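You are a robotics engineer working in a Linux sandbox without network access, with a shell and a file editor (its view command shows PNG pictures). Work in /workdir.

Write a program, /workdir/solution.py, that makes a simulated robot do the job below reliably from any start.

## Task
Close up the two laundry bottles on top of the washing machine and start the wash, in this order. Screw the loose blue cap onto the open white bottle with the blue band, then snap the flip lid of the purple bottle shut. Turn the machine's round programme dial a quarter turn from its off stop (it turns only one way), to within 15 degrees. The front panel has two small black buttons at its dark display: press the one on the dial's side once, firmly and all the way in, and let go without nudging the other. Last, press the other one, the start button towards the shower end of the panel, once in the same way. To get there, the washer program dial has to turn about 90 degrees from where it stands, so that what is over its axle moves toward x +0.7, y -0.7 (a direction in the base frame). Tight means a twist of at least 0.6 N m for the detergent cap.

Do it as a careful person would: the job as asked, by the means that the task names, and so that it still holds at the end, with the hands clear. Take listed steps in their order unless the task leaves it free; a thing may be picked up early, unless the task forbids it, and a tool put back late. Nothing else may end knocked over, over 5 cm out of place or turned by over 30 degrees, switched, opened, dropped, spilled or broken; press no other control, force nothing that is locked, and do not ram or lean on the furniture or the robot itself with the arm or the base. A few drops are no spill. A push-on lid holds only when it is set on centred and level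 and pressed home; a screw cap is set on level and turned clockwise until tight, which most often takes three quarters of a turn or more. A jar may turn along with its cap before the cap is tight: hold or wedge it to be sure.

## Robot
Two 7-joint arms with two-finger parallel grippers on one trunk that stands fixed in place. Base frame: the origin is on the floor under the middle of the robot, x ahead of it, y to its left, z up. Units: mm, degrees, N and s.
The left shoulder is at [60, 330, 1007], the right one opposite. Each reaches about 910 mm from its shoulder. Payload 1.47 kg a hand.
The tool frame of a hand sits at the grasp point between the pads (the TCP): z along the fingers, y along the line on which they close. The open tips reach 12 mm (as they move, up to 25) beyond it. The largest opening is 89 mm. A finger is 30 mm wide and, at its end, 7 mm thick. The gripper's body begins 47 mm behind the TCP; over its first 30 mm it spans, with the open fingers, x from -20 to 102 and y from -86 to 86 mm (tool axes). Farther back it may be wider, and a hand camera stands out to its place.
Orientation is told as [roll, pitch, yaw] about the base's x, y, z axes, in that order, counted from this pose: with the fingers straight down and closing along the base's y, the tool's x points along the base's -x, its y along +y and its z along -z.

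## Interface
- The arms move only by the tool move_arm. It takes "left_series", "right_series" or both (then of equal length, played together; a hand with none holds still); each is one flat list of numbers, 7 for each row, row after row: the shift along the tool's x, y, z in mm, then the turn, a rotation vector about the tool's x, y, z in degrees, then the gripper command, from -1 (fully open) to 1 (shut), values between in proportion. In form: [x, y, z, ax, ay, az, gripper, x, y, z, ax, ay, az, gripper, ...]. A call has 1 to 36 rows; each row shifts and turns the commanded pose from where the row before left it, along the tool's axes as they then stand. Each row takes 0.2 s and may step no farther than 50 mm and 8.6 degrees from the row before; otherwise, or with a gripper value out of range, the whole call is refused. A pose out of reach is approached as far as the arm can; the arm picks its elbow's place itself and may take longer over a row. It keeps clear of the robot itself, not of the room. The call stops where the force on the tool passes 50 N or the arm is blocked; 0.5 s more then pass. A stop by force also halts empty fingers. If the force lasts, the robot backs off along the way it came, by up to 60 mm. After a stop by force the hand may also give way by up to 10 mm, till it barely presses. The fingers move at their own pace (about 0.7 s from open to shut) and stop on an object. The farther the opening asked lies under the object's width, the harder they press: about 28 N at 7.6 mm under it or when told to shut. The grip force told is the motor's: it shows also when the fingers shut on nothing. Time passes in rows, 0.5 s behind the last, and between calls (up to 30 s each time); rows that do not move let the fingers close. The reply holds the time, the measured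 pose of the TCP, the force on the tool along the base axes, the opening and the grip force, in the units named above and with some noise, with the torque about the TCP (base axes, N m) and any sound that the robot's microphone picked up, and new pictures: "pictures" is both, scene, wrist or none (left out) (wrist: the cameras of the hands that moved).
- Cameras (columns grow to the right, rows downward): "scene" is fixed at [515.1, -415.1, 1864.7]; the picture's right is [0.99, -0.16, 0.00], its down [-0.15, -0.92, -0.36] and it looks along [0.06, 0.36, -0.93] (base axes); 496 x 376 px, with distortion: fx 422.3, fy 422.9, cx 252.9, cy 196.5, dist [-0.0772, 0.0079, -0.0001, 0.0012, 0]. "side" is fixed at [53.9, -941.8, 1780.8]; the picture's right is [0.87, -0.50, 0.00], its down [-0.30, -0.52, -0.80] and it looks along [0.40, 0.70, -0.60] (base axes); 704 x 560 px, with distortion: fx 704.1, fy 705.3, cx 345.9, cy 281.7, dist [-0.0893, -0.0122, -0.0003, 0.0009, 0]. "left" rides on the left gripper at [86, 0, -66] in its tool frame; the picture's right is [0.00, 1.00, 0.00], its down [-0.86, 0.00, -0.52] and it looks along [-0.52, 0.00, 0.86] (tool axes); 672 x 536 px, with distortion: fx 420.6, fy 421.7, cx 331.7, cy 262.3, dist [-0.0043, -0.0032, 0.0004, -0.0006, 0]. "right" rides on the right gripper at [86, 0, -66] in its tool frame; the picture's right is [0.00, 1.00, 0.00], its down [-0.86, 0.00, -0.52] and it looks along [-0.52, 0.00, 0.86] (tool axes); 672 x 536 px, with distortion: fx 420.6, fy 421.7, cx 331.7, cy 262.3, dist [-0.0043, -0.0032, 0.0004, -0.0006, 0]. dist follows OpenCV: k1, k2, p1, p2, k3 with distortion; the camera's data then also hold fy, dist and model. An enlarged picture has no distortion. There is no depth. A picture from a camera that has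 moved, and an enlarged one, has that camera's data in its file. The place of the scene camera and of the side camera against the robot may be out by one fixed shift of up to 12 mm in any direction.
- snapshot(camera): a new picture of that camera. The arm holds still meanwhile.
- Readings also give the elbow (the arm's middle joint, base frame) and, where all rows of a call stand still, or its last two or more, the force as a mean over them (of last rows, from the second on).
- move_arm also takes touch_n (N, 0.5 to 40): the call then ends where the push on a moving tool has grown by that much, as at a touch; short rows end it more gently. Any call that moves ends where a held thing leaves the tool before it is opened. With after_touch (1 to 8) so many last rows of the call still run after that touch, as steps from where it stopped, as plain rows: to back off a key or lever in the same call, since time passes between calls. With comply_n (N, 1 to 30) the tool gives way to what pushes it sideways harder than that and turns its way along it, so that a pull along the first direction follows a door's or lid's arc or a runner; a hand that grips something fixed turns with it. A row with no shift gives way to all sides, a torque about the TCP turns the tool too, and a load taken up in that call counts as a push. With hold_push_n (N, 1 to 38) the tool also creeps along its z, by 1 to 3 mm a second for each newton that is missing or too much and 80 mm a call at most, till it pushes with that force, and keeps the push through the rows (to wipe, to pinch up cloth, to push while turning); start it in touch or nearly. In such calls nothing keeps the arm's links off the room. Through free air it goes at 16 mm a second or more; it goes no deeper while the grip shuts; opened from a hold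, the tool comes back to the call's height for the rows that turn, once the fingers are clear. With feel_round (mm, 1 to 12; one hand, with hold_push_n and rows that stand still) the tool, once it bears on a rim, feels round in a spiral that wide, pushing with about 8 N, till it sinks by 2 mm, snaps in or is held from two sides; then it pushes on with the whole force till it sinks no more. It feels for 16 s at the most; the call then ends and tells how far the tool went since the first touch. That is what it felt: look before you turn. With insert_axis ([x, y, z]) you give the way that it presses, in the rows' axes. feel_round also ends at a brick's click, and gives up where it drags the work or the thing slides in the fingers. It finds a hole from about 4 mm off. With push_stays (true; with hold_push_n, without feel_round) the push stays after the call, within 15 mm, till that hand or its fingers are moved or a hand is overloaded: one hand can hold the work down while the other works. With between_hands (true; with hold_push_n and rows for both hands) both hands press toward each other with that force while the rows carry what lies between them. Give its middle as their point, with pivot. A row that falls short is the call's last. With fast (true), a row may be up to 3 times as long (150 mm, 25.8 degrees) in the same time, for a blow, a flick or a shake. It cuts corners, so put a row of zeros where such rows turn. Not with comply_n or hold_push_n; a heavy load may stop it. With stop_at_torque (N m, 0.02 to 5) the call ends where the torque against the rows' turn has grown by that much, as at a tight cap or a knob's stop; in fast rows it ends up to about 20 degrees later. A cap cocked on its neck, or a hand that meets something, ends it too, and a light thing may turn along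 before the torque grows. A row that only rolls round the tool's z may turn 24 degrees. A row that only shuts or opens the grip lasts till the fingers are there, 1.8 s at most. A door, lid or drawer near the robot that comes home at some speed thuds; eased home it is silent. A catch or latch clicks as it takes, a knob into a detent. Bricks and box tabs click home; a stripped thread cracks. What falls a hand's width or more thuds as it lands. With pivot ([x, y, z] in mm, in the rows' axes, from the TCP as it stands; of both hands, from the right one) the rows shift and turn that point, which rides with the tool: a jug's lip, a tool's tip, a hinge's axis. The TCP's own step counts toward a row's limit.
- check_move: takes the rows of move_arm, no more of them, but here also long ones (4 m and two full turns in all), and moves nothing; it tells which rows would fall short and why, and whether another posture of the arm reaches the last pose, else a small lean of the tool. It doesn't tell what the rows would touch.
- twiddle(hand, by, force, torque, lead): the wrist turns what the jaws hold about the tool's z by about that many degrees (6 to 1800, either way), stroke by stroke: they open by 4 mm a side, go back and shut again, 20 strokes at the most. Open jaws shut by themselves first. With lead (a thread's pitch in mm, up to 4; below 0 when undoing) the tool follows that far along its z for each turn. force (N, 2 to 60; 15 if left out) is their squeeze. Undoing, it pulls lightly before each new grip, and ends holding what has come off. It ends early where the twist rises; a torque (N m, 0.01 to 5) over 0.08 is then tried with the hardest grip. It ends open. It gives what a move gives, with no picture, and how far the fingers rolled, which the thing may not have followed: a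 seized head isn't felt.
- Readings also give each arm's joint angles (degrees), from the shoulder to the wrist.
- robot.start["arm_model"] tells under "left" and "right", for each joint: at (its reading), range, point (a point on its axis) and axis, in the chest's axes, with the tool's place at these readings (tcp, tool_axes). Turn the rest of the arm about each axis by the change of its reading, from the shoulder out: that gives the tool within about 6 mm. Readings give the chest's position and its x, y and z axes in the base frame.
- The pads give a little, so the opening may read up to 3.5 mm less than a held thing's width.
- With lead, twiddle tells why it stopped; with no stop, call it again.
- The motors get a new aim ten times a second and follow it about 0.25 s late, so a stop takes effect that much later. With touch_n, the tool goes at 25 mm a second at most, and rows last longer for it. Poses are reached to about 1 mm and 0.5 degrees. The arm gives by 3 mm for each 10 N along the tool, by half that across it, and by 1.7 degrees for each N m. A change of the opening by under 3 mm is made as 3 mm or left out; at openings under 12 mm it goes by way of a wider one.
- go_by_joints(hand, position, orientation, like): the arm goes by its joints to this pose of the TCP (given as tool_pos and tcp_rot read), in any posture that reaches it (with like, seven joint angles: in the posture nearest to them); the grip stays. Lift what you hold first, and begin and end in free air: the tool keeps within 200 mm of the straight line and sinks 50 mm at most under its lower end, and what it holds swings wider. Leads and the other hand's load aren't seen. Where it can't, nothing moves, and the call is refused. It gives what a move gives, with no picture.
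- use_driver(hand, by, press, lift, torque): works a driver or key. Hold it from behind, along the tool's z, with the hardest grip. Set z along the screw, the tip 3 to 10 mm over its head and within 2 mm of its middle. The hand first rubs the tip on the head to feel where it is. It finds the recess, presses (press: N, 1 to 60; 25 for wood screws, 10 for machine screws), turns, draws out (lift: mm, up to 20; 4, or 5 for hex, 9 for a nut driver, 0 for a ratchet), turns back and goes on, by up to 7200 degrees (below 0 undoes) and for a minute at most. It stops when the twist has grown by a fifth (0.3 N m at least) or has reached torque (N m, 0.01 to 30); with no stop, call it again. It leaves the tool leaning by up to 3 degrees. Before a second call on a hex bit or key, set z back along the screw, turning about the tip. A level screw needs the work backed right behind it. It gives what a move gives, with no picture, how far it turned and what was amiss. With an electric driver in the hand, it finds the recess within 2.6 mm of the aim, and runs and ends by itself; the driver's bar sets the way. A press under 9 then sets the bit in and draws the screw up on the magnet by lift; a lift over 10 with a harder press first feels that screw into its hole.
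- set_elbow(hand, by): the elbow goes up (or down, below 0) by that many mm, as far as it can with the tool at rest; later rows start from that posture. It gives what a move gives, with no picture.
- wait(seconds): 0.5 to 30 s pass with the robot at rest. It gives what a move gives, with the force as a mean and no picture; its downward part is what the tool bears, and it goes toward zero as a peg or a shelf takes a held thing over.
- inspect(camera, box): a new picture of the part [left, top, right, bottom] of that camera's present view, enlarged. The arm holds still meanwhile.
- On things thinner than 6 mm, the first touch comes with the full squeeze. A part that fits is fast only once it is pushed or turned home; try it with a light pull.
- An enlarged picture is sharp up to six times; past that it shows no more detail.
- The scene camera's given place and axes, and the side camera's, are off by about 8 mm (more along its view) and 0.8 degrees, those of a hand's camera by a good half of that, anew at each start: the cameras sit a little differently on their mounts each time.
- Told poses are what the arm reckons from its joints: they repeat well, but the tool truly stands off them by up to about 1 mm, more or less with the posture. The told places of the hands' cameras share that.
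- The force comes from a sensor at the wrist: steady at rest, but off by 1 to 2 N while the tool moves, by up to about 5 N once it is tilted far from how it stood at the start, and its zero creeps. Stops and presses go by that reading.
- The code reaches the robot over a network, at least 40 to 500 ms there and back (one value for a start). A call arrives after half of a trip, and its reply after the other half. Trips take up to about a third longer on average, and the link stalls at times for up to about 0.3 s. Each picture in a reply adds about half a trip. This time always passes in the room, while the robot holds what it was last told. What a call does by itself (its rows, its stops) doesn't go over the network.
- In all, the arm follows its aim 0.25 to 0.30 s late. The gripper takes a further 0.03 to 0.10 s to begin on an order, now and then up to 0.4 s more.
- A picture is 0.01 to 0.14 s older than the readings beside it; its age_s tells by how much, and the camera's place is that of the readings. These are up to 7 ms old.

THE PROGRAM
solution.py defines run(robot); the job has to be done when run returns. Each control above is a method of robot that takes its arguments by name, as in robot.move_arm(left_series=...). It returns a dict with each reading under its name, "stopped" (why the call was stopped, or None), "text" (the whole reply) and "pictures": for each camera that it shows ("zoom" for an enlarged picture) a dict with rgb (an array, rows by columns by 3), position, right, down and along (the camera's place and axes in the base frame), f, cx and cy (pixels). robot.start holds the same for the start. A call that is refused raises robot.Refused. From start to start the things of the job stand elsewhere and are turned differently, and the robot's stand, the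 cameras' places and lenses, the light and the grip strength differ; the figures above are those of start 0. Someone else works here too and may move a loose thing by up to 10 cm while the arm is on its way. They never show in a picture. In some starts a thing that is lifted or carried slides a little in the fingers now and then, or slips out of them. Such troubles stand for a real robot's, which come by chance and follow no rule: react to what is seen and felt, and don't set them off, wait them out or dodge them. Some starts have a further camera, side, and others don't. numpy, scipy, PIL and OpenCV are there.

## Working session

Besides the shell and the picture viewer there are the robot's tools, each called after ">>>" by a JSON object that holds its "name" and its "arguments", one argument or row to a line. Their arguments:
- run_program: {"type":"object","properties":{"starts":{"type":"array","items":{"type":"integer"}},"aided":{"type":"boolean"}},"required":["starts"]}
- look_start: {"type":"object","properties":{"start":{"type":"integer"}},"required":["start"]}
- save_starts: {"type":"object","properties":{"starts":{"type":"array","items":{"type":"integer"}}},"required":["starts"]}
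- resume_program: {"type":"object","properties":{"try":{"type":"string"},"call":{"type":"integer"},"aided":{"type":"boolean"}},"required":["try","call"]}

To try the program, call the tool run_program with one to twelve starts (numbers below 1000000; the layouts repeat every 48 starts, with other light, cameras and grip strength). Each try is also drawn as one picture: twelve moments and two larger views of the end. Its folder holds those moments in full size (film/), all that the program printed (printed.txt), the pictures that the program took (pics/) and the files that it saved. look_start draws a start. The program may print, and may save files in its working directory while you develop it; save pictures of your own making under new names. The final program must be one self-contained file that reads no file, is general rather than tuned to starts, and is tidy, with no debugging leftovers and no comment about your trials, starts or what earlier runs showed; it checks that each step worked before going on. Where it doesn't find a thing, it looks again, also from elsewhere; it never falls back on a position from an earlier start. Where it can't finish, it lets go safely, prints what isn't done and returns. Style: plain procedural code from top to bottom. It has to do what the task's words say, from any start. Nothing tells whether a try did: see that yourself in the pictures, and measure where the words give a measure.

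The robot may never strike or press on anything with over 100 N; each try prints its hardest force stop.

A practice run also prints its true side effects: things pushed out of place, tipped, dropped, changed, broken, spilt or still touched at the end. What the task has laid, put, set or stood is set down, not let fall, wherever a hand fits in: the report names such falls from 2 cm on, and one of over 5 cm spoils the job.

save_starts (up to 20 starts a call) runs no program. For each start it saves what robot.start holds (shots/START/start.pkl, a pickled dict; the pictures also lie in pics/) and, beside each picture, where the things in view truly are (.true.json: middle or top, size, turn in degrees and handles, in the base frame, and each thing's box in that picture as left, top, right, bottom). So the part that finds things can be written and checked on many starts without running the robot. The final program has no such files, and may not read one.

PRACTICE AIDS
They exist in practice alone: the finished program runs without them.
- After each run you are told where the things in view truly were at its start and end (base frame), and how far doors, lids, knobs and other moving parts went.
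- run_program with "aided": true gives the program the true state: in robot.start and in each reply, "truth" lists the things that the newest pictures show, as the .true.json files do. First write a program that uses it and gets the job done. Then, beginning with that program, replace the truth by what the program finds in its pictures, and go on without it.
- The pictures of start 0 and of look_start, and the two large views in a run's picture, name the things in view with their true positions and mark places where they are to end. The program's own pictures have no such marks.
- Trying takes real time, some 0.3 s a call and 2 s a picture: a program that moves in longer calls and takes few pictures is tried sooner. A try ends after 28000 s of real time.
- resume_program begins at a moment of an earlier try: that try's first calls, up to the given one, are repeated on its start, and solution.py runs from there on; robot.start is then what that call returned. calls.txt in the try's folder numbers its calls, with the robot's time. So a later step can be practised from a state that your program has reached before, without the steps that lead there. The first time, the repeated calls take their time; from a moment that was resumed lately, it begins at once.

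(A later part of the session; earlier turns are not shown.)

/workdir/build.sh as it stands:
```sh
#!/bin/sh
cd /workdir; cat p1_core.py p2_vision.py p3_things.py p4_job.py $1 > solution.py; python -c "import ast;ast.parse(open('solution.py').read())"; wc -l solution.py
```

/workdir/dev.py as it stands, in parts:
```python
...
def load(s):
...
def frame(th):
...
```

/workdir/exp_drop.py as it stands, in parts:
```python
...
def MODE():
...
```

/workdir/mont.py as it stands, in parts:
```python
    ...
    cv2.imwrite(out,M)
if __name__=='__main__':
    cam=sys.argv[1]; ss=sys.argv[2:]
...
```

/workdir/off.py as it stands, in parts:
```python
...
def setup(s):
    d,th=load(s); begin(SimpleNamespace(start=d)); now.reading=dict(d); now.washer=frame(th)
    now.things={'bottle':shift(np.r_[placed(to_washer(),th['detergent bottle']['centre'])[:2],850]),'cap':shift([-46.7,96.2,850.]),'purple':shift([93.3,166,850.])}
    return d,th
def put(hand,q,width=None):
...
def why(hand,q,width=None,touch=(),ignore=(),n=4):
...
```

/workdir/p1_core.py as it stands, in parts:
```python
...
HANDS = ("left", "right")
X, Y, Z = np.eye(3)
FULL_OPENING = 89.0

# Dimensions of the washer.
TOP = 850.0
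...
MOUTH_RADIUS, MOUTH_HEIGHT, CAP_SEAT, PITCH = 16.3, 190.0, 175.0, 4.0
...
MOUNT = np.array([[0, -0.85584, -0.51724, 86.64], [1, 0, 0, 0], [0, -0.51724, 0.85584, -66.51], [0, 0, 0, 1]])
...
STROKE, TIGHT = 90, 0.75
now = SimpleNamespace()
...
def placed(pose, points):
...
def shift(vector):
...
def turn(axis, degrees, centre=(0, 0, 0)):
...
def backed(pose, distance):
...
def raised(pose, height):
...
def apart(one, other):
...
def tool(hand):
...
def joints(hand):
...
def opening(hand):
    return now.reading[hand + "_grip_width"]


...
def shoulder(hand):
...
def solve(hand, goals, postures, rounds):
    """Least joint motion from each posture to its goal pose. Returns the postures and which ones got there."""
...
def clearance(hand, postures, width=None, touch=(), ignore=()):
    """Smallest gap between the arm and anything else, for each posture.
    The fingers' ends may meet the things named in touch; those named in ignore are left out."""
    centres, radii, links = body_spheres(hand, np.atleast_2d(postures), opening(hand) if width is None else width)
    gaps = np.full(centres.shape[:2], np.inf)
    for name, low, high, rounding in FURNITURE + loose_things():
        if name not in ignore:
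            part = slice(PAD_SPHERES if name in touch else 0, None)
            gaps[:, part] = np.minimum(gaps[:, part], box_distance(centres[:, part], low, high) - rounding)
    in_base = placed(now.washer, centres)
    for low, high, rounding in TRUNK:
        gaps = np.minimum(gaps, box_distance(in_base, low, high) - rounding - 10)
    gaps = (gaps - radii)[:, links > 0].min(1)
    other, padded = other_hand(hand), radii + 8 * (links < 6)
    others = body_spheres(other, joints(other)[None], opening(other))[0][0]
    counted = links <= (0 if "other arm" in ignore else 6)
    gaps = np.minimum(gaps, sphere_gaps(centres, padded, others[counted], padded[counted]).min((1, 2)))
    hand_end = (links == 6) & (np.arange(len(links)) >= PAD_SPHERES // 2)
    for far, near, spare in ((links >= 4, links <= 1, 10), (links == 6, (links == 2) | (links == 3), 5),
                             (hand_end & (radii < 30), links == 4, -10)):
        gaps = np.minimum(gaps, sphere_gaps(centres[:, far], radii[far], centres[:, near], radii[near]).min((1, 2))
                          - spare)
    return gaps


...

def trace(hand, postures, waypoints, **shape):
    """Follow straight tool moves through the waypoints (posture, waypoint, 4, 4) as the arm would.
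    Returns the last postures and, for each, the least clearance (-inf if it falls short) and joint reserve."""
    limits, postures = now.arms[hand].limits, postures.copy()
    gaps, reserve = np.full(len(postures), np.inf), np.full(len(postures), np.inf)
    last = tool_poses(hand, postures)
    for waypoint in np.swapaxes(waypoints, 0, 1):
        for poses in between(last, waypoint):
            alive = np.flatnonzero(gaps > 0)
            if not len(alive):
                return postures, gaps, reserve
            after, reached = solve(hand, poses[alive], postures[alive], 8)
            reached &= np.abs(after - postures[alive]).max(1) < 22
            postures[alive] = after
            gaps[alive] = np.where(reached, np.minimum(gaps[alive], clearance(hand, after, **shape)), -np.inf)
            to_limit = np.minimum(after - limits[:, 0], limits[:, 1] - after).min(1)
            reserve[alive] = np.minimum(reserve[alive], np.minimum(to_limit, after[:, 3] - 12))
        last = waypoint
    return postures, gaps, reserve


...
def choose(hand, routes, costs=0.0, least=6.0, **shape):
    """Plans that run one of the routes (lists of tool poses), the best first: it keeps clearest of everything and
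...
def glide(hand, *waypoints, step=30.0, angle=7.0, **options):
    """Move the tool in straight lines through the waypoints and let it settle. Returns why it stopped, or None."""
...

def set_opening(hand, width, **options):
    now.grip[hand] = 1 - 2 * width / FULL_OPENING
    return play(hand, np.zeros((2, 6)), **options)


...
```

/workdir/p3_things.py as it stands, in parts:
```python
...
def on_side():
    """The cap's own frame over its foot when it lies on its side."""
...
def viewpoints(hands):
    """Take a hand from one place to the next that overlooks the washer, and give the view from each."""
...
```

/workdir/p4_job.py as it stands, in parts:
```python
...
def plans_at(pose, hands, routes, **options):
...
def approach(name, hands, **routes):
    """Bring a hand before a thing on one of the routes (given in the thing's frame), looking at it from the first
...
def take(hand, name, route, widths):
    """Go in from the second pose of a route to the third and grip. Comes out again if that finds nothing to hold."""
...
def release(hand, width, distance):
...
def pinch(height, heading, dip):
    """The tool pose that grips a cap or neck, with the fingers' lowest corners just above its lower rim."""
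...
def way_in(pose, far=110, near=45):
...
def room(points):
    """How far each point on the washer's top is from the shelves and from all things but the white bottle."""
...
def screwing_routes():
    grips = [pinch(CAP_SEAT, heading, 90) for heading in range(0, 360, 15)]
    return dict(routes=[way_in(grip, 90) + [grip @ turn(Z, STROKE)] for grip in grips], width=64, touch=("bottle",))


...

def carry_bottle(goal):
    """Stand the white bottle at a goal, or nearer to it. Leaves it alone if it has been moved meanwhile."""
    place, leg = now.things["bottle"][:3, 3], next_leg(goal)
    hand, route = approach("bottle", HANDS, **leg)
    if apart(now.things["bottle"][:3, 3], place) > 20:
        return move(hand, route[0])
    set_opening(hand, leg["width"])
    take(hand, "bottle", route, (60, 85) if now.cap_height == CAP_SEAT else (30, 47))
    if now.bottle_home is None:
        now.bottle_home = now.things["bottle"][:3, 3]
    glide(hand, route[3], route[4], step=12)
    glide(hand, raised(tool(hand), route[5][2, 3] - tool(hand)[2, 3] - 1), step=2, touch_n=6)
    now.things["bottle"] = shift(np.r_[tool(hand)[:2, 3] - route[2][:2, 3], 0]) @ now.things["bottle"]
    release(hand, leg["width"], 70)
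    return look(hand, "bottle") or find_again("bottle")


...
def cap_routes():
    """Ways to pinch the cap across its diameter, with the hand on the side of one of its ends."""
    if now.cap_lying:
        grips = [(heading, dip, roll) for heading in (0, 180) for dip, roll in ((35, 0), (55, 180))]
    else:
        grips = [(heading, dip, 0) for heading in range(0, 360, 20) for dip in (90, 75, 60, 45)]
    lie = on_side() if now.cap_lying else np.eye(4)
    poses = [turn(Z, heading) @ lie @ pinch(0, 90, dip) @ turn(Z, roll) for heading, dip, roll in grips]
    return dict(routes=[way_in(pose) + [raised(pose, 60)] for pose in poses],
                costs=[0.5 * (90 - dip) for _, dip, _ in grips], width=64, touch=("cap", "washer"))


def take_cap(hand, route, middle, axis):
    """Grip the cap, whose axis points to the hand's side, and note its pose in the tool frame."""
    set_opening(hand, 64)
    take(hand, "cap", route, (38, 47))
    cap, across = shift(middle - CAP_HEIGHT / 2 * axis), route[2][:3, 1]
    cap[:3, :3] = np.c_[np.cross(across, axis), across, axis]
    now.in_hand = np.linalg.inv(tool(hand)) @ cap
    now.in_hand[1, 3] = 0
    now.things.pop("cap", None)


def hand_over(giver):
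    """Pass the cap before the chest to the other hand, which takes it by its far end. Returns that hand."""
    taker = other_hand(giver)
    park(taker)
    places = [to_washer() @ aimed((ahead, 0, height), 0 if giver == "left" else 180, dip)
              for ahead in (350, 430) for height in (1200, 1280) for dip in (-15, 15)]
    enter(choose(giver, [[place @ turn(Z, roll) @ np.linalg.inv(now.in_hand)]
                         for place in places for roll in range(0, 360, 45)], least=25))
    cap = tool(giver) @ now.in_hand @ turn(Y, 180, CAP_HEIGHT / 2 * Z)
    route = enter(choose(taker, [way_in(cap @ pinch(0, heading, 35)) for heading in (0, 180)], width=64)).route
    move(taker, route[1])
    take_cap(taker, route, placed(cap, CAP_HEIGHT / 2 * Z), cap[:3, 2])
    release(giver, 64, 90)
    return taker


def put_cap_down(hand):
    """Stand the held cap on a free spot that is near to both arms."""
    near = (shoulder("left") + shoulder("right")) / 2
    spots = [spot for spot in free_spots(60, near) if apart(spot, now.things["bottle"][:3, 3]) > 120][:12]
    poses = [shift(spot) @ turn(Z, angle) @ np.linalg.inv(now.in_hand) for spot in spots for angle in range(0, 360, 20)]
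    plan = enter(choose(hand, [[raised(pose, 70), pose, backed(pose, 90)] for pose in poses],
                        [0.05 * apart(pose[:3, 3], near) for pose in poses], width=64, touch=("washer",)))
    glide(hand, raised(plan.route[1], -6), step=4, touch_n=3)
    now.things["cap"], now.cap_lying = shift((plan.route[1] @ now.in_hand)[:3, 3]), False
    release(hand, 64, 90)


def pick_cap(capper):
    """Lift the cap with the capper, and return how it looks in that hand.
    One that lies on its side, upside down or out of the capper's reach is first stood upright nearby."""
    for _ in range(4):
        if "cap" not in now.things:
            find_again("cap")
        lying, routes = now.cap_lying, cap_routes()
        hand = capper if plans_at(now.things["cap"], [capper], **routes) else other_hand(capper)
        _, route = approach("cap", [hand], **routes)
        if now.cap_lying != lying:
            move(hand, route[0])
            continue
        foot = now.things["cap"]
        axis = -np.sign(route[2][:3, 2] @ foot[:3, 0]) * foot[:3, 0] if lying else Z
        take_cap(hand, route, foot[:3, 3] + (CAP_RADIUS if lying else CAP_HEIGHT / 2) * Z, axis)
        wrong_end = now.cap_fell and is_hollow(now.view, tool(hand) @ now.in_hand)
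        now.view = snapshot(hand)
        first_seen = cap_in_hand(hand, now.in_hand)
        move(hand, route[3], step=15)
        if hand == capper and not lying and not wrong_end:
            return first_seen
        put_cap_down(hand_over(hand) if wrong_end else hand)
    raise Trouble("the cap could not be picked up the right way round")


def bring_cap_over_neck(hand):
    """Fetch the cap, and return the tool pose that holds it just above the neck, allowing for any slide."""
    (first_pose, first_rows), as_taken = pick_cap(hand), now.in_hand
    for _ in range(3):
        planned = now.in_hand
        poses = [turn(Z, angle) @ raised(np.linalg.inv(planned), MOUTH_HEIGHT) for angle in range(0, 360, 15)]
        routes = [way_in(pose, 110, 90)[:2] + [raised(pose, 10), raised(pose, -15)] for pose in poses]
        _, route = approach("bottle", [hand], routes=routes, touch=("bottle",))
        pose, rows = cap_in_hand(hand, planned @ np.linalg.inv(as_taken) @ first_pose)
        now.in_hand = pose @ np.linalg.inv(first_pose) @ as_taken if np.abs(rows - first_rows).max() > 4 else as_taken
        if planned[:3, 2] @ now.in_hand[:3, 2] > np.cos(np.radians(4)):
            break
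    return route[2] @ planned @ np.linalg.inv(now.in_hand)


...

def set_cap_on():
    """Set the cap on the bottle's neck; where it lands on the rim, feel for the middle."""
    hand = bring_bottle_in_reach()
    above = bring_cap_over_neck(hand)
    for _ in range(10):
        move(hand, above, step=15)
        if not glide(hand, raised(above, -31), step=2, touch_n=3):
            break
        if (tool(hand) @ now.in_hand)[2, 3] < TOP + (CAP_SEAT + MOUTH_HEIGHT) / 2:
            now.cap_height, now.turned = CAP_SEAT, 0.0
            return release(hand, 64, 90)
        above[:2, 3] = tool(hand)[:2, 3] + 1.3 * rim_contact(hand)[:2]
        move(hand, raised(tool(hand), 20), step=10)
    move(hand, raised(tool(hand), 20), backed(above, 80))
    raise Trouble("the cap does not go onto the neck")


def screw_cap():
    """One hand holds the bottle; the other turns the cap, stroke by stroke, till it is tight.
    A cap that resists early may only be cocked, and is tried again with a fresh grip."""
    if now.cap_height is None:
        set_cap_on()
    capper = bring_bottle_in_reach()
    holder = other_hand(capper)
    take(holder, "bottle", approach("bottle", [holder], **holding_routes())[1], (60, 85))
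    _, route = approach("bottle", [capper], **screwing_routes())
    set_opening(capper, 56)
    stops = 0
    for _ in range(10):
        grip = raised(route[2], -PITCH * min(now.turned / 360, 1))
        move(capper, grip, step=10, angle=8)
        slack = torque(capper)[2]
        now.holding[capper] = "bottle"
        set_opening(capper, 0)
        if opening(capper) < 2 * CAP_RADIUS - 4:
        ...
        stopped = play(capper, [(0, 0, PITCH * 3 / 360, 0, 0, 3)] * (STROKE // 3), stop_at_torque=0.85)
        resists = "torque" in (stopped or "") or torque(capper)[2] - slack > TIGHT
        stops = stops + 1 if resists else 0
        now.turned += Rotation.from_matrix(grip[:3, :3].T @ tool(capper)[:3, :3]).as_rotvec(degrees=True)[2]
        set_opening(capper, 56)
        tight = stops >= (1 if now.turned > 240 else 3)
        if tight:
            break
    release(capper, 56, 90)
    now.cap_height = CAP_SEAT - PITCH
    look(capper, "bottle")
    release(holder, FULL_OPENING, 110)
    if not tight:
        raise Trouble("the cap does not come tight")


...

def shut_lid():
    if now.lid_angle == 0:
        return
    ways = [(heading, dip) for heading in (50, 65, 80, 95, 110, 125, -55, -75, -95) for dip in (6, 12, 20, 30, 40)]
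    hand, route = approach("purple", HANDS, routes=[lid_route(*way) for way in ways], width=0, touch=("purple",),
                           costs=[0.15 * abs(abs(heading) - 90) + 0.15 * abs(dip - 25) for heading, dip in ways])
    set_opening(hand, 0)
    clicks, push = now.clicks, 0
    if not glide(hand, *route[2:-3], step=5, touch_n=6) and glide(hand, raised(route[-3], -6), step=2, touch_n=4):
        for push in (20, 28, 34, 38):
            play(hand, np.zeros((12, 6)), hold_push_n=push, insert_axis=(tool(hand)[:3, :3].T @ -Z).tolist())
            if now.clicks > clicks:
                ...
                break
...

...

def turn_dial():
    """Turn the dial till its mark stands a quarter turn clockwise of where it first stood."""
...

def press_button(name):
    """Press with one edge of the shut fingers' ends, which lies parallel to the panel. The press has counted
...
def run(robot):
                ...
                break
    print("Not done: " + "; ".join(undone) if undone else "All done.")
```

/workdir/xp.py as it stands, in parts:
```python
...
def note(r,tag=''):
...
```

View /workdir/runs/029_start14754/film.png

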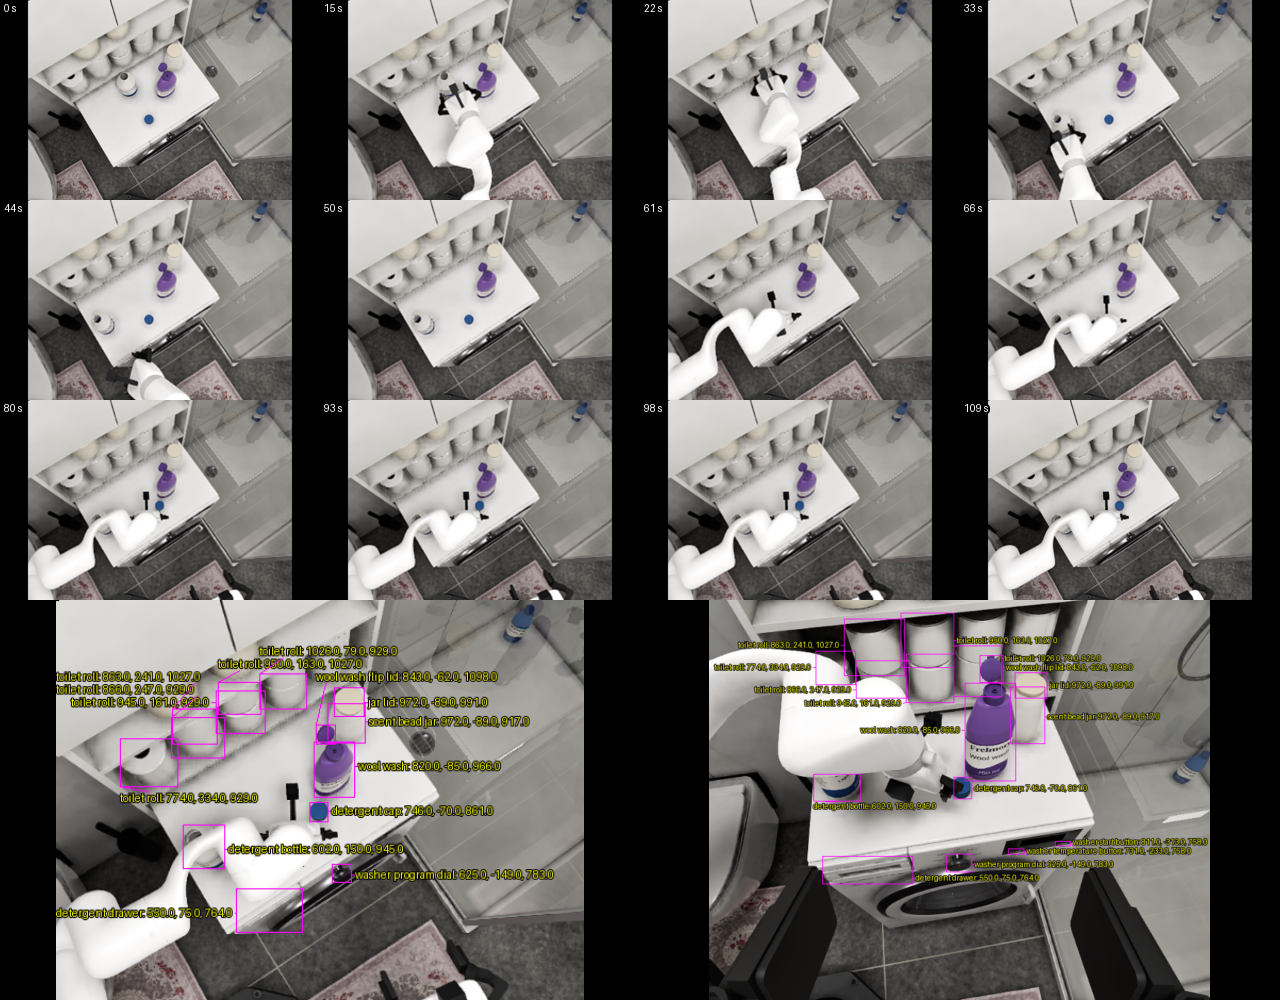

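```bash
cd /workdir && export OMP_NUM_THREADS=1 OPENBLAS_NUM_THREADS=1 && cat > t42.py <<'EOF'
from off import *
def routes_for(grips):
    poses = [turn(Z, h) @ pinch(0, 90, d) @ turn(Z, r) for h, d, r in grips]
    return dict(routes=[way_in(p) + [raised(p, 60)] for p in poses], width=64, touch=("cap", "washer"))
H = range(0, 360, 20)
sets = [('o', routes_for([(h, d, 0) for h in H for d in (90, 75, 60, 45)])), ('l', routes_for([(h, 30, 0) for h in H])),
        ('r', routes_for([(h, d, 180) for h in H for d in (75, 55)]))]
s = int(sys.argv[1]); setup(s); now.things['bottle'] = shift((-233, 177, 850)); print(s, shoulder('left'), shoulder('right'))
for v in range(305, 0, -40):
    row = ''
    for u in range(-270, 271, 36):
        now.things.pop('cap', None); p = np.array([u, v, 850.])
        if min(room(p[None])[0], apart(p, now.things['bottle'][:3, 3]) - 40) < 19: row += ' # '; continue
        now.things['cap'] = shift(p); c = '.'
        for k, r in sets:
            if any(plans_at(shift(p), [h], **r) for h in HANDS): c = k; break
        row += ' %s ' % c
    print('%4d' % v, row, flush=True)
EOF
(python t42.py 18 > /tmp/a.txt &  python t42.py 21 > /tmp/b.txt; wait); cat /tmp/a.txt /tmp/b.txt
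```

```text
18 [-737.6  -78.5 1006.8] [-270.9 -545.1 1006.8]
 305  .  .  .  .  l  l  l  l  .  .  .  .  #  #  #  . 
 265  l  .  .  .  l  o  o  o  l  .  .  .  #  #  #  # 
 225  .  #  .  .  o  o  o  o  o  .  .  .  #  #  #  . 
 185  #  #  #  .  o  o  o  o  .  #  #  #  .  .  l  . 
 145  #  #  #  o  o  o  o  o  l  #  #  #  .  o  o  l 
 105  o  o  o  o  o  o  o  o  o  o  l  o  o  o  o  o 
  65  o  o  o  o  o  o  o  o  o  o  o  o  o  o  o  o 
  25  o  o  o  o  o  o  o  o  o  o  o  o  o  o  o  o 
21 [-436.8  -23.9 1007.1] [-437.  -683.9 1007.1]
 305  .  .  .  .  l  l  l  l  .  .  .  .  #  #  #  . 
 265  l  .  .  o  o  o  o  o  o  .  .  .  #  #  #  # 
 225  .  #  .  r  o  o  o  o  o  .  .  .  #  #  #  . 
 185  #  #  #  r  o  o  o  o  .  #  #  #  .  .  l  o 
 145  #  #  #  o  o  o  o  o  l  #  #  #  .  l  o  o 
 105  o  o  o  o  o  o  o  o  o  o  l  o  o  o  o  o 
  65  o  o  o  o  o  o  o  o  o  o  o  o  o  o  o  o 
  25  o  o  o  o  o  o  o  o  o  o  o  o  o  o  o  o 
```

```bash
cd /workdir && export OMP_NUM_THREADS=1 OPENBLAS_NUM_THREADS=1 && python - <<'EOF'
def edit(f, pairs):
    s = open(f).read()
    for a, b in pairs:
        assert a in s, a
        s = s.replace(a, b)
    open(f, 'w').write(s)
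edit('p1_core.py', [('FULL_OPENING = 89.0\n', 'FULL_OPENING, CAP_OPENING = 89.0, 56.0\n')])
edit('p4_job.py', [
('''    return dict(routes=[way_in(grip, 90) + [grip @ turn(Z, STROKE)] for grip in grips], width=64, touch=("bottle",))
''', '''    return dict(routes=[way_in(grip, 90) + [grip @ turn(Z, STROKE)] for grip in grips], width=CAP_OPENING,
                touch=("bottle",))
'''),
('for dip in (90, 75, 60, 45)]', 'for dip in (90, 75, 60, 45, 30)]'),
('''costs=[0.5 * (90 - dip) for _, dip, _ in grips], width=64, touch=("cap", "washer"))''',
 '''costs=[0.5 * (90 - dip) for _, dip, _ in grips], least=3, width=CAP_OPENING, touch=("cap", "washer"))'''),
('''    set_opening(hand, 64)
    take(hand, "cap",''', '''    set_opening(hand, CAP_OPENING)
    take(hand, "cap",'''),
('''    _, route = approach("bottle", [capper], **screwing_routes())
''', '''    _, route = approach("bottle", [capper], least=2, **screwing_routes())
'''),
('set_opening(capper, 56)', 'set_opening(capper, CAP_OPENING)'),
('release(capper, 56, 90)', 'release(capper, CAP_OPENING, 90)'),
])
EOF
grep -n "64\b" p4_job.py | cut -c1-150
cat > ksim.py <<'EOF'
# kinematic stand-in for the robot: python ksim.py MODE seed layout...
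from off import *
import io, contextlib, traceback
W = SimpleNamespace()
def callers():
    f = sys._getframe(1); out = {}
    while f: out.setdefault(f.f_code.co_name, f); f = f.f_back
    return out
def true_gap(hand, q, names):
    believed, sought = now.things, now.sought; now.things = {k: v for k, v in W.true.items() if v is not None}; now.sought = set()
    touch = ('cap', 'washer', 'bottle', 'purple', 'dial'); ignore = ('bottle',) if names & {'carry_bottle', 'screw_cap', 'let_go'} and (W.near_bottle(hand)) else ()
    if 'hand_over' in names: ignore += ('other arm',)
    lying, now.cap_lying = now.cap_lying, W.lying
    g = clearance(hand, q, touch=touch, ignore=ignore)[0]
    if g < W.gap[0]: W.gap = (g, [n for n in ('carry_bottle', 'pick_cap', 'set_cap_on', 'shut_lid', 'turn_dial', 'press_button', 'survey', 'park', 'screw_cap') if n in names][:1], why(hand, q, None, touch, ignore, 1))
    now.things, now.sought, now.cap_lying = believed, sought, lying
def drop_cap():
    c = W.true['cap'] if W.true['cap'] is not None else tool(W.held[0]) @ W.held[2]
    believed, now.things = now.things, {k: v for k, v in W.true.items() if k != 'cap'}
    while True:
        a = W.rng.uniform(0, 2 * np.pi); p = np.r_[c[:2, 3] + W.rng.uniform(0, 120) * np.array([np.cos(a), np.sin(a)]), TOP]
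        if abs(p[0]) < 280 and p[1] > 15 and min(room(p[None])[0], apart(p, W.true['bottle'][:3, 3]) - 40) > 20: break
    now.things = believed; k = W.rng.choice(3, p=[0.5, 0.3, 0.2]); W.lying, W.flipped = k == 2, k == 1
    W.true['cap'] = shift(p) @ turn(Z, W.rng.uniform(0, 180) * W.lying); W.held = None; W.note.append('drop%s%s' % (p[:2].round(), ['', 'flip', 'side'][k]))
class Fake:
    class Refused(Exception): pass
    def snapshot(self, camera): return dict(stopped=None, pictures={camera: None})
    def go_by_joints(self, hand, position, orientation, like):
        put(hand, np.array(like)); true_gap(hand, np.array(like), set(callers())); W.calls += 1; return dict(now.reading, stopped=None, heard='')
    def move_arm(self, touch_n=None, hold_push_n=None, stop_at_torque=None, insert_axis=None, **series):
        (key, rows), = series.items(); hand = key[:-7]; rows = np.reshape(rows, (-1, 7)); cs = callers(); names = set(cs); W.calls += 1
        pose, q, stopped, heard = tool(hand), joints(hand), None, ''
        width = (1 - rows[0, 6]) / 2 * FULL_OPENING
        if 'set_opening' in names:
            if width == 0 and 'take' in names:
                name = cs['take'].f_locals['name']; t = W.true.get(name)
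                if name == 'dial': width = 50; W.dial_hand = hand
                elif name == 'cap' and 'hand_over' in names: width = 42; W.flipped = not W.flipped; W.held = (hand, 'cap', None)
                elif apart(t[:3, 3], pose[:3, 3]) < 25:
                    width = 42 if name == 'cap' else 78 if pose[2, 3] < TOP + 120 else 35; W.held = (hand, name, np.linalg.inv(pose) @ t)
                    if name == 'cap':
                        W.true['cap'] = None
                        if W.lying: W.flipped, W.lying = W.rng.random() < 0.5, False
            elif width == 0 and 'screw_cap' in names: width = 42
            elif width > 50 and W.held and W.held[0] == hand:
                if W.held[1] == 'cap' and 'set_cap_on' not in {f.f_back.f_code.co_name for n, f in cs.items() if n == 'release'}: W.true['cap'] = shift(np.r_[(pose @ now.in_hand)[:2, 3], TOP])
                elif W.held[1] == 'cap' and W.flipped: W.note.append('CAP UPSIDE DOWN')
                W.held = None
            elif width > 50 and 'turn_dial' in names and 'release' in names: W.dial = 90
            if now.holding[hand] == 'cap' and W.held is None and width == 0: pass
            now.reading[hand + '_grip_width'] = width
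        for k, r in enumerate(rows):
            if not r[:6].any(): continue
            step = shift(r[:3]); step[:3, :3] = Rotation.from_rotvec(r[3:6], degrees=True).as_matrix(); pose = pose @ step
            qq, ok = solve(hand, pose, q[None], 30); q = qq[0]
            if not ok[0]: W.short.add(tuple(n for n in names if n in ('carry_bottle', 'pick_cap', 'set_cap_on', 'shut_lid', 'turn_dial', 'press_button', 'release', 'let_go')))
            put(hand, q)
            if W.held and W.held[:2] == (hand, 'bottle'): W.true['bottle'] = shift(np.r_[(tool(hand) @ W.held[2])[:2, 3], TOP])
            if k % 2 == 0 or k >= len(rows) - 3: true_gap(hand, q, names)
            if W.held and W.held[:2] == (hand, 'cap'):
                z = (tool(hand) @ now.in_hand)[2, 3]
                if W.slips and z > TOP + 55 and 'hand_over' not in names:
                    W.slips -= 1; W.held = (hand, 'cap', now.in_hand); drop_cap(); now.reading[hand + '_grip_width'] = 0; stopped = 'left'; break
                if touch_n == 3 and z < (TOP if 'put_cap_down' in names else TOP + CAP_SEAT): stopped = 'touch'; break
            if stop_at_torque and now.turned + 3 * k > 355: stopped = 'torque'; break
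            if touch_n == 4 and k == 7: stopped = 'touch'; break
        if hold_push_n: heard = 'click'
        if 'press_button' in names and 'glide' not in names and 'set_opening' not in names and cs['press_button'].f_locals.get('depth', 0) == 12 and len(rows) == 2: heard, stopped = 'click', 'force'
        return dict(now.reading, stopped=stopped, heard=heard)
def snapshot(hand):
    if W.moves and W.rng.random() < 0.25:
        name = W.moves[-1]
        if W.true[name] is not None and not (W.held and W.held[1] == name) and all(apart(tool(h)[:3, 3], W.true[name][:3, 3]) > 60 or tool(h)[2, 3] > 1100 or name == 'cap' for h in HANDS):
            W.moves.pop(); others = {k: v for k, v in W.true.items() if k != name and v is not None}; believed, now.things = now.things, dict(others)
            now.things.setdefault('bottle', shift((999, 999, 0))); now.things.setdefault('purple', shift((999, 999, 0)))
            for _ in range(99):
                a = W.rng.uniform(0, 2 * np.pi); p = W.true[name][:3, 3] + W.rng.uniform(40, 100) * np.array([np.cos(a), np.sin(a), 0]); r = 21 if name == 'cap' else 44
                if abs(p[0]) < 290 - r and p[1] > r + 5 and min(room(p[None])[0], apart(p, now.things['bottle'][:3, 3]) - 40) > r + 20 and min(apart(p, tool(h)[:3, 3]) + 99 * (tool(h)[2, 3] > 1130) for h in HANDS) > r + 60:
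                    W.true[name] = shift(p); W.note.append('moved %s%s' % (name, p[:2].round())); W.home = W.home if name != 'bottle' else None; break
            now.things = believed
    return SimpleNamespace(pose=tool(hand) @ MOUNT)
def sight(name, view):
    if name == 'panel': return now.things['panel']
    t = W.true[name]
    if t is None: return None
    s = placed(np.linalg.inv(view.pose), t[:3, 3] + {'cap': 11, 'bottle': 140, 'purple': 200}[name] * Z)
    if s[2] < 30 or abs(s[0] / s[2]) > 0.8 or abs(s[1] / s[2]) > 0.68: return None
    if name == 'cap': now.cap_lying = W.lying
    return shift(np.r_[W.rng.normal(0, 0.002 * s[2] + 0.3, 2), 0]) @ t
def cap_in_hand(hand, guess): return guess, np.zeros(2)
def is_hollow(view, cap): return W.flipped
def pointer_angle(): return W.dial
def digits(): return np.zeros(3)
def find_everything():
    now.washer = W.frame; now.things = {}
    view = next(viewpoints(HANDS)); now.things = {k: shift(np.r_[W.rng.normal(0, 2, 2), 0]) @ v for k, v in W.true.items()}
def align(view, pose, *a): return pose, 1
def calibrate(*a): pass
def near_bottle(hand): return apart(tool(hand)[:3, 3], W.true['bottle'][:3, 3]) < 130
def simulate(s, mode, seed):
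    d, th = load(s); r = Fake(); r.start = dict(d); W.__dict__.clear()
    W.rng = np.random.default_rng([s, seed]); W.frame = frame(th); W.near_bottle = near_bottle
    b = placed(np.linalg.inv(W.frame), th['detergent bottle']['centre'])[:2]
    if 'j' in mode:
        W.frame = shift(np.r_[W.rng.uniform(-12, 12, 2), 0]) @ W.frame; b = b + W.rng.uniform(-10, 10, 2)
    W.true = {'bottle': shift(np.r_[b, TOP]), 'cap': shift([-47, 98, TOP]), 'purple': shift([94, 166, TOP])}
    W.home, W.held, W.lying, W.flipped, W.dial, W.calls, W.gap, W.short, W.note = b, None, False, False, 0, 0, (99,), set(), []
    W.slips = int('s' in mode); W.moves = [n for k, n in zip('bcp', ('bottle', 'cap', 'purple')) if k in mode]
    out = io.StringIO(); t = time.process_time()
    with contextlib.redirect_stdout(out):
        try: run(r)
        except Exception: print('CRASH', traceback.format_exc()[-600:])
    lines = out.getvalue().strip().split('\n'); tr = [l[9:30] for l in lines[:-1] if 'slipped' not in l]
    bad = lines[-1] != 'All done.' or W.gap[0] < 0 or W.short or tr or any('UPSIDE' in n for n in W.note)
    home = 0 if W.home is None else apart(W.home, W.true['bottle'][:2, 3])
    print(s, 'ok' if lines[-1] == 'All done.' else lines[-1][:34], 'home%.0f' % home, 'cpu%.0f' % (time.process_time() - t), 'calls', W.calls, 'gap%.0f' % W.gap[0], *(W.gap[1:] if W.gap[0] < 0 else ()), W.short or '', {x: tr.count(x) for x in tr} or '', *(W.note if bad else ()), flush=True)
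if __name__ == '__main__':
    for s in sys.argv[3:]: simulate(int(s), sys.argv[1], int(sys.argv[2]))
EOF
(python ksim.py n 0 9 0 > /tmp/a.txt 2>&1 & python ksim.py s 0 18 21 > /tmp/b.txt 2>&1; wait); cat /tmp/a.txt /tmp/b.txt
```

```text
103:                   costs=[0.1 * abs(dip - 30) for _, dip in grips], width=64, ignore=("bottle",))
219:    route = enter(choose(taker, [way_in(cap @ pinch(0, heading, 35)) for heading in (0, 180)], width=64)).route
222:    release(giver, 64, 90)
232:                        [0.05 * apart(pose[:3, 3], near) for pose in poses], width=64, touch=("washer",)))
235:    release(hand, 64, 90)
296:            return release(hand, 64, 90)
9 TypeError: 'NoneType' object is no home0 cpu2 calls 1 gap63  {'ints(HANDS):': 1, '       ~~~~~~~~~~^^^^': 1, 'workdir/p3_things.py"': 1, ' snapshot(enter(choos': 1, ' ~~~~~~~~^^^^^^^^^^^^': 1, 'workdir/p2_vision.py"': 2, 'n view_of(picture, ha': 1, 'workdir/off.py", line': 1, "(p,hand); v.rgb=p['rg": 1, '= shift(picture["posi': 1, '        ~~~~~~~^^^^^^': 1}
0 TypeError: 'NoneType' object is no home0 cpu2 calls 1 gap96  {'ints(HANDS):': 1, '       ~~~~~~~~~~^^^^': 1, 'workdir/p3_things.py"': 1, ' snapshot(enter(choos': 1, ' ~~~~~~~~^^^^^^^^^^^^': 1, 'workdir/p2_vision.py"': 2, 'n view_of(picture, ha': 1, 'workdir/off.py", line': 1, "(p,hand); v.rgb=p['rg": 1, '= shift(picture["posi': 1, '        ~~~~~~~^^^^^^': 1}
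18 TypeError: 'NoneType' object is no home0 cpu2 calls 1 gap96  {'^^': 1, 'workdir/p3_things.py"': 1, ' snapshot(enter(choos': 1, ' ~~~~~~~~^^^^^^^^^^^^': 1, 'workdir/p2_vision.py"': 2, 'rate(hand, picture)': 1, '~~~~^^^^^^^^^^^^^^^': 1, 'rightest[hand] = np.m': 1, '                     ': 1}
21 TypeError: 'NoneType' object is no home0 cpu2 calls 1 gap99  {'^^': 1, 'workdir/p3_things.py"': 1, ' snapshot(enter(choos': 1, ' ~~~~~~~~^^^^^^^^^^^^': 1, 'workdir/p2_vision.py"': 2, 'rate(hand, picture)': 1, '~~~~^^^^^^^^^^^^^^^': 1, 'rightest[hand] = np.m': 1, '                     ': 1}
```

```bash
cd /workdir && export OMP_NUM_THREADS=1 OPENBLAS_NUM_THREADS=1 && sed -i "s/^from off import \*/exec(open('\/workdir\/off.py').read())/" ksim.py && sed -i "s/tr = \[l\[9:30\] for l in lines\[:-1\] if 'slipped' not in l\]/tr = [l[9:30] for l in lines[:-1] if 'slipped' not in l and l.startswith('Trouble')]/" ksim.py && python - <<'EOF'
s = open('/workdir/p4_job.py').read()
s = s.replace('''for heading in (0, 180)], width=64)).route''', '''for heading in (0, 180)],
                         width=CAP_OPENING)).route''')
s = s.replace('release(giver, 64, 90)', 'release(giver, CAP_OPENING, 90)').replace('release(hand, 64, 90)', 'release(hand, CAP_OPENING, 90)')
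s = s.replace('''for pose in poses], width=64, touch=("washer",)))''', '''for pose in poses], width=CAP_OPENING, touch=("washer",)))''')
open('/workdir/p4_job.py', 'w').write(s)
EOF
(python ksim.py n 0 9 0 > /tmp/a.txt 2>&1 & python ksim.py s 0 18 21 > /tmp/b.txt 2>&1; wait); cat /tmp/a.txt /tmp/b.txt
```

```text
9 ok home0 cpu7 calls 100 gap4  
0 ok home0 cpu10 calls 137 gap8  
18 Not done: screw the cap on; shut t home191 cpu27 calls 133 gap21  {'the arms find no clea': 8} drop[-100.   43.]
21 Not done: screw the cap on; shut t home0 cpu11 calls 28 gap21  {'the arms find no clea': 8} drop[-21. 175.]side
```

```bash
cd /workdir && export OMP_NUM_THREADS=1 OPENBLAS_NUM_THREADS=1 && python - <<'EOF'
s = open('/workdir/ksim.py').read()
s = s.replace("def near_bottle(hand)", '''V = 'v' in sys.argv[1] if len(sys.argv) > 1 else False
_enter, _go = enter, go_to
def enter(plans):
    W.go = []
    try: return _enter(plans)
    except Trouble:
        cs = [n for n in callers() if n in ('carry_bottle', 'pick_cap', 'put_cap_down', 'hand_over', 'bring_cap_over_neck', 'shut_lid', 'turn_dial', 'press_button', 'viewpoints', 'screw_cap', 'find_panel')]
        note = 'X:%s/%d' % (cs[0], len(plans))
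        if note not in W.note: W.note.append(note)
        if V: print(note, W.go, {k: v[:2, 3] for k, v in now.things.items()}, now.parked, [(h, tool(h)[:3, 3], why(h, joints(h), n=1)) for h in HANDS], [why(p.hand, p.entry, n=1) for p in plans[:2]], file=sys.stderr)
        raise
def go_to(plan):
    ok = _go(plan); getattr(W, 'go', []).append(plan.hand[0] + str(int(ok))); return ok
def near_bottle(hand)''')
open('/workdir/ksim.py', 'w').write(s)
EOF
(python ksim.py sv 0 18 > /tmp/a.txt 2>&1 & python ksim.py sv 0 21 > /tmp/b.txt 2>&1; wait); cut -c1-520 /tmp/a.txt | sed -n '1,3p;$p'; cut -c1-520 /tmp/b.txt | sed -n '1,2p;$p'
```

```text
X:bring_cap_over_neck/0 [] {'bottle': array([-228.8,  212.1]), 'purple': array([ 98. , 167.8])} {'left': False, 'right': False} [('left', array([-100.8,   43.7,  937.7]), [(63.0, 'washer', 0, 6)]), ('right', array([ -39.5, -217.2, 1332.4]), [(96.2, 'self2')])] []
X:bring_cap_over_neck/0 [] {'bottle': array([-230.1,  213.3]), 'purple': array([ 93.7, 167.3])} {'left': False, 'right': False} [('left', array([-230.5,   70.9,  937.7]), [(53.8, 'bottle', 17, 6)]), ('right', array([ -39.5, -217.2, 1332.4]), [(96.2, 'self2')])] []
X:bring_cap_over_neck/0 [] {'bottle': array([-230.1,  213.3]), 'purple': array([ 93.7, 167.3])} {'left': False, 'right': False} [('left', array([-230.2,   69.7,  937.7]), [(54.9, 'bottle', 17, 6)]), ('right', array([ -39.5, -217.2, 1332.4]), [(96.2, 'self2')])] []
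18 Not done: screw the cap on; shut t home191 cpu27 calls 133 gap21  {'the arms find no clea': 8} drop[-100.   43.] X:bring_cap_over_neck/0
X:pick_cap/0 [] {'bottle': array([-198.3,   58. ]), 'purple': array([ 93.9, 164.4]), 'cap': array([-18.6, 176.4])} {'left': False, 'right': False} [('left', array([-47.5,  98.6, 937.9]), [(45.3, 'purple', 31, 6)]), ('right', array([ -39.5, -217.2, 1332.4]), [(99.1, 'self2')])] []
X:pick_cap/0 [] {'bottle': array([-196.1,   56.6]), 'purple': array([ 94.9, 166.3]), 'cap': array([-23., 177.])} {'left': False, 'right': False} [('left', array([-47.5,  98.6, 937.9]), [(46.9, 'purple', 31, 6)]), ('right', array([ -39.5, -217.2, 1332.4]), [(99.1, 'self2')])] []
21 Not done: screw the cap on; shut t home0 cpu12 calls 28 gap21  {'the arms find no clea': 8} drop[-21. 175.]side X:pick_cap/0
```

```bash
cd /workdir && export OMP_NUM_THREADS=1 OPENBLAS_NUM_THREADS=1 && python - <<'EOF'
s = open('/workdir/p4_job.py').read()
a = '''        routes = [way_in(pose, 110, 90)[:2] + [raised(pose, 10), raised(pose, -15)] for pose in poses]
        _, route = approach("bottle", [hand], routes=routes, touch=("bottle",))
'''
b = '''        routes = [[backed(pose, far), backed(pose, far - 15), raised(pose, 10), raised(pose, -15)]
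                  for far in (105, 70) for pose in poses]
        _, route = approach("bottle", [hand], routes=routes, costs=np.repeat([0, 15], len(poses)), touch=("bottle",))
'''
assert s.count(a) == 1
open('/workdir/p4_job.py', 'w').write(s.replace(a, b))
EOF
cat > sweep.sh <<'EOF'
#!/bin/sh
# sweep.sh MODE seed
cd /workdir; export OMP_NUM_THREADS=1 OPENBLAS_NUM_THREADS=1
python ksim.py $1 $2 $(seq 0 2 47) > /tmp/ka_$1_$2.txt 2>&1 & python ksim.py $1 $2 $(seq 1 2 47) > /tmp/kb_$1_$2.txt 2>&1; wait
cat /tmp/ka_$1_$2.txt /tmp/kb_$1_$2.txt | sort -n > /tmp/k_$1_$2.txt
echo "$1 $2: ok $(grep -c ' ok ' /tmp/k_$1_$2.txt) of $(wc -l < /tmp/k_$1_$2.txt)"; grep -vE ' ok home([0-9]|[0-3][0-9]) cpu[0-9]+ calls [0-9]+ gap[0-9]+ *$' /tmp/k_$1_$2.txt | cut -c1-230
EOF
chmod +x sweep.sh; ./sweep.sh j 0
```

```text
j 0: ok 48 of 48
21 ok home0 cpu9 calls 114 gap-6 ['press_button'] [(-20.6, 'other', 17, 6)]  
31 ok home0 cpu9 calls 108 gap-1 ['press_button'] [(-15.9, 'other', 17, 6)]  
```

```bash
cd /workdir && export OMP_NUM_THREADS=1 OPENBLAS_NUM_THREADS=1 && python - <<'EOF'
def edit(f, pairs):
    s = open(f).read()
    for a, b in pairs:
        assert s.count(a) == 1, a
        s = s.replace(a, b)
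    open(f, 'w').write(s)
edit('p1_core.py', [
('''def trace(hand, postures, waypoints, **shape):
    """Follow straight tool moves through the waypoints (posture, waypoint, 4, 4) as the arm would.
    Returns the last postures and, for each, the least clearance (-inf if it falls short) and joint reserve."""
''', '''def trace(hand, postures, waypoints, ignore=(), **at_work):
    """Follow straight tool moves through the waypoints (posture, waypoint, 4, 4) as the arm would. The first two
    are for looking; the fingers' width and what they may touch at work hold from there on.
    Returns the last postures and, for each, the least clearance (-inf if it falls short) and joint reserve."""
'''),
('''    for waypoint in np.swapaxes(waypoints, 0, 1):
''', '''    for number, waypoint in enumerate(np.swapaxes(waypoints, 0, 1)):
        shape = dict(at_work if number > 1 else {}, ignore=ignore)
'''),
])
edit('p4_job.py', [
('''    plan = enter(choose(hand, [[raised(pose, 70), pose, backed(pose, 90)] for pose in poses],
''', '''    plan = enter(choose(hand, [[raised(pose, 70), raised(pose, 40), pose, backed(pose, 90)] for pose in poses],
'''),
('''    glide(hand, raised(plan.route[1], -6), step=4, touch_n=3)
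    now.things["cap"], now.cap_lying = shift((plan.route[1] @ now.in_hand)[:3, 3]), False
''', '''    glide(hand, raised(plan.route[2], -6), step=4, touch_n=3)
    now.things["cap"], now.cap_lying = shift((plan.route[2] @ now.in_hand)[:3, 3]), False
'''),
])
EOF
./sweep.sh j 0
```

```text
j 0: ok 48 of 48
```

```bash
cd /workdir && ./sweep.sh js 1
```

```text
js 1: ok 45 of 48
10 Not done: screw the cap on; shut t home186 cpu26 calls 53 gap21  {'the arms find no clea': 8} drop[-63.  83.]side X:pick_cap/0
18 ok home1 cpu25 calls 179 gap9  {"the white bottle can'": 2} drop[-122.   46.]
38 ok home0 cpu11 calls 173 gap6  {'the arms find no clea': 1} drop[ 5. 96.]side X:pick_cap/0
42 Not done: screw the cap on; shut t home0 cpu12 calls 28 gap21  {'the arms find no clea': 8} drop[-89. 106.]side X:pick_cap/0
44 Not done: screw the cap on; shut t home67 cpu19 calls 44 gap22  {'the arms find no clea': 8} drop[-66.  90.]side X:pick_cap/0
```

```bash
cd /workdir && export OMP_NUM_THREADS=1 OPENBLAS_NUM_THREADS=1 && cat > t43.py <<'EOF'
from off import *
def routes_for(grips):
    poses = [turn(Z, h) @ on_side() @ pinch(0, 90, d) @ turn(Z, r) for h, d, r in grips]
    return dict(routes=[way_in(p) + [raised(p, 60)] for p in poses], width=56, least=3, touch=("cap", "washer"))
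opts = [(35, 0), (55, 180), (20, 0), (35, 180), (10, 0)]
for s, b in [(10, (-230, 175)), (42, None), (44, (-230, 175)), (21, None)][int(sys.argv[1])::2]:
    setup(s); now.cap_lying = True
    if b: now.things['bottle'] = shift((*b, 850))
    print(s, shoulder('left'), shoulder('right'), now.things['bottle'][:2, 3])
    for o in opts:
        row = ''
        for a in range(0, 180, 15):
            P = now.things['cap'] = shift((-65, 90, 850)) @ turn(Z, a)
            row += ' ' + ''.join(h[0] if plans_at(P, [h], **routes_for([(x, *o) for x in (0, 180)])) else '.' for h in HANDS)
        print('%12s' % (o,), row, flush=True)
EOF
(python t43.py 0 > /tmp/a.txt &  python t43.py 1 > /tmp/b.txt; wait); cat /tmp/a.txt /tmp/b.txt
```

```text
10 [-687.4  -28.3 1007.1] [-220.6 -494.9 1007.1] [-230.  175.]
     (35, 0)  lr lr lr lr lr lr lr .r .r .r .r ..
   (55, 180)  .. .. lr lr lr lr lr .r .r .r .r ..
     (20, 0)  lr lr lr lr lr lr lr lr lr .r .r .r
   (35, 180)  lr lr lr lr lr lr lr .r .r .r .r ..
     (10, 0)  lr lr lr lr lr lr lr lr lr lr .r lr
44 [-688.  -128.  1006.8] [-221.2 -594.6 1006.8] [-230.  175.]
     (35, 0)  l. lr lr lr lr lr lr .r .r .r .r ..
   (55, 180)  .. .. lr lr lr lr lr .r .r .r .r ..
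     (20, 0)  l. lr lr lr lr lr lr lr lr .r .. ..
   (35, 180)  l. lr lr lr lr lr lr .r .r .r .r ..
     (10, 0)  l. l. lr lr lr lr lr lr lr l. .. l.
42 [-687.2  -28.3 1006.9] [-220.4 -494.9 1006.9] [-167.6  123.7]
     (35, 0)  .. .. .. .. .. lr lr .r .r .r .r ..
   (55, 180)  .. .. .. .. lr lr lr .r .r .r .r ..
     (20, 0)  .r .. .. .. .. lr lr lr .r .r .r .r
   (35, 180)  .. .. .. .. .. lr lr .r .r .r .r ..
     (10, 0)  .r .. .. .. .. .. lr lr lr .r .r .r
21 [-436.8  -23.9 1007.1] [-437.  -683.9 1007.1] [-199.   55.]
     (35, 0)  .. .. .. .. .. .. l. l. l. l. l. ..
   (55, 180)  .. .. .. .. .. lr lr l. l. l. l. ..
     (20, 0)  l. .. .. l. l. l. l. l. l. l. l. l.
   (35, 180)  .. .. .. .. .. .. l. l. l. l. l. ..
     (10, 0)  l. .. .. l. l. l. l. l. l. l. l. l.
```

```bash
cd /workdir && sed -i 's/for dip, roll in ((35, 0), (55, 180))\]/for dip, roll in ((35, 0), (20, 0), (55, 180))]/' p4_job.py && grep -n "(20, 0)" p4_job.py && ./sweep.sh js 1
```

```text
190:        grips = [(heading, dip, roll) for heading in (0, 180) for dip, roll in ((35, 0), (20, 0), (55, 180))]
js 1: ok 45 of 48
10 Not done: screw the cap on; shut t home186 cpu24 calls 53 gap21  {'the arms find no clea': 8} drop[-63.  83.]side X:pick_cap/0
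18 ok home1 cpu23 calls 167 gap9  {"the white bottle can'": 2} drop[-122.   46.]
31 ok home0 cpu13 calls 182 gap9  {'the arms find no clea': 1} drop[-79. 192.]side X:screw_cap/6
40 ok home2 cpu22 calls 211 gap3 {('press_button',)}  drop[34. 38.]side
42 Not done: screw the cap on; shut t home0 cpu13 calls 28 gap21  {'the arms find no clea': 8} drop[-89. 106.]side X:pick_cap/0
44 Not done: screw the cap on; shut t home67 cpu20 calls 44 gap22  {'the arms find no clea': 8} drop[-66.  90.]side X:pick_cap/0
45 ok home2 cpu22 calls 221 gap-25 ['carry_bottle'] [(-24.8, 'self0')] {('set_cap_on', 'carry_bottle'), ('set_cap_on', 'carry_bottle', 'release')}  drop[-44. 105.]flip
```

```bash
cd /workdir && ./sweep.sh jb 2
```

```text
Still running in the background as job /tmp/bash_jobs.1000/8645211ac71a (pid 7029).
```

```bash
cd /workdir && ./sweep.sh jc 3
```

```text
Still running in the background as job /tmp/bash_jobs.1000/ad5c39ada473 (pid 7049).
```

```bash
cat /tmp/bash_jobs.1000/ad5c39ada473/stdout; echo; cat /tmp/bash_jobs.1000/8645211ac71a/stdout; ps aux | grep ksim | head -3; for f in /tmp/ka_jb_2.txt /tmp/kb_jb_2.txt; do wc -l $f; grep -vE ' ok home([0-9]|[0-3][0-9]) cpu[0-9]+ calls [0-9]+ gap[0-9]+ *$' $f | cut -c1-230; done
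```

```text
jc 3: ok 47 of 48
19 Not done: screw the cap on; shut t home171 cpu23 calls 36 gap43  {'the arms find no clea': 9} moved cap[-119.   88.] X:pick_cap/0

agent     7193  0.0  0.0   4320  2636 ?        S    01:11   0:00 grep ksim
15 /tmp/ka_jb_2.txt
2 Not done: screw the cap on; shut t home0 cpu103 calls 36 gap24  {'there is no place whe': 9} moved bottle[-172.  248.]
4 Not done: screw the cap on; shut t home0 cpu245 calls 82 gap15  {'the arms find no clea': 1, 'there is no place whe': 8} moved bottle[-167.  269.] X:screw_cap/0 X:viewpoints/12
10 Not done: screw the cap on; shut t home0 cpu171 calls 81 gap15  {'there is no place whe': 9} moved bottle[-196.  257.]
12 Not done: screw the cap on; shut t home0 cpu58 calls 64 gap15  {'there is no place whe': 9} moved bottle[-244.  246.]
14 ok home0 cpu13 calls 137 gap5  {'the arms find no clea': 1} moved bottle[-97. 110.] X:bring_cap_over_neck/0
16 Not done: screw the cap on; shut t home0 cpu88 calls 36 gap24  {'there is no place whe': 9} moved bottle[-168.  217.]
20 Not done: screw the cap on; shut t home0 cpu103 calls 57 gap24  {'there is no place whe': 9} moved bottle[-135.  139.]
26 Not done: screw the cap on; shut t home0 cpu123 calls 73 gap24  {'there is no place whe': 9} moved bottle[-163.  200.]
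24 /tmp/kb_jb_2.txt
41 Not done: screw the cap on; shut t home0 cpu34 calls 47 gap21  {'the arms find no clea': 1, 'there is no place whe': 8} moved bottle[-160.  191.] X:bring_cap_over_neck/0
45 ok home0 cpu19 calls 162 gap3  {'the arms find no clea': 1} moved bottle[-211.  178.] X:carry_bottle/0
```

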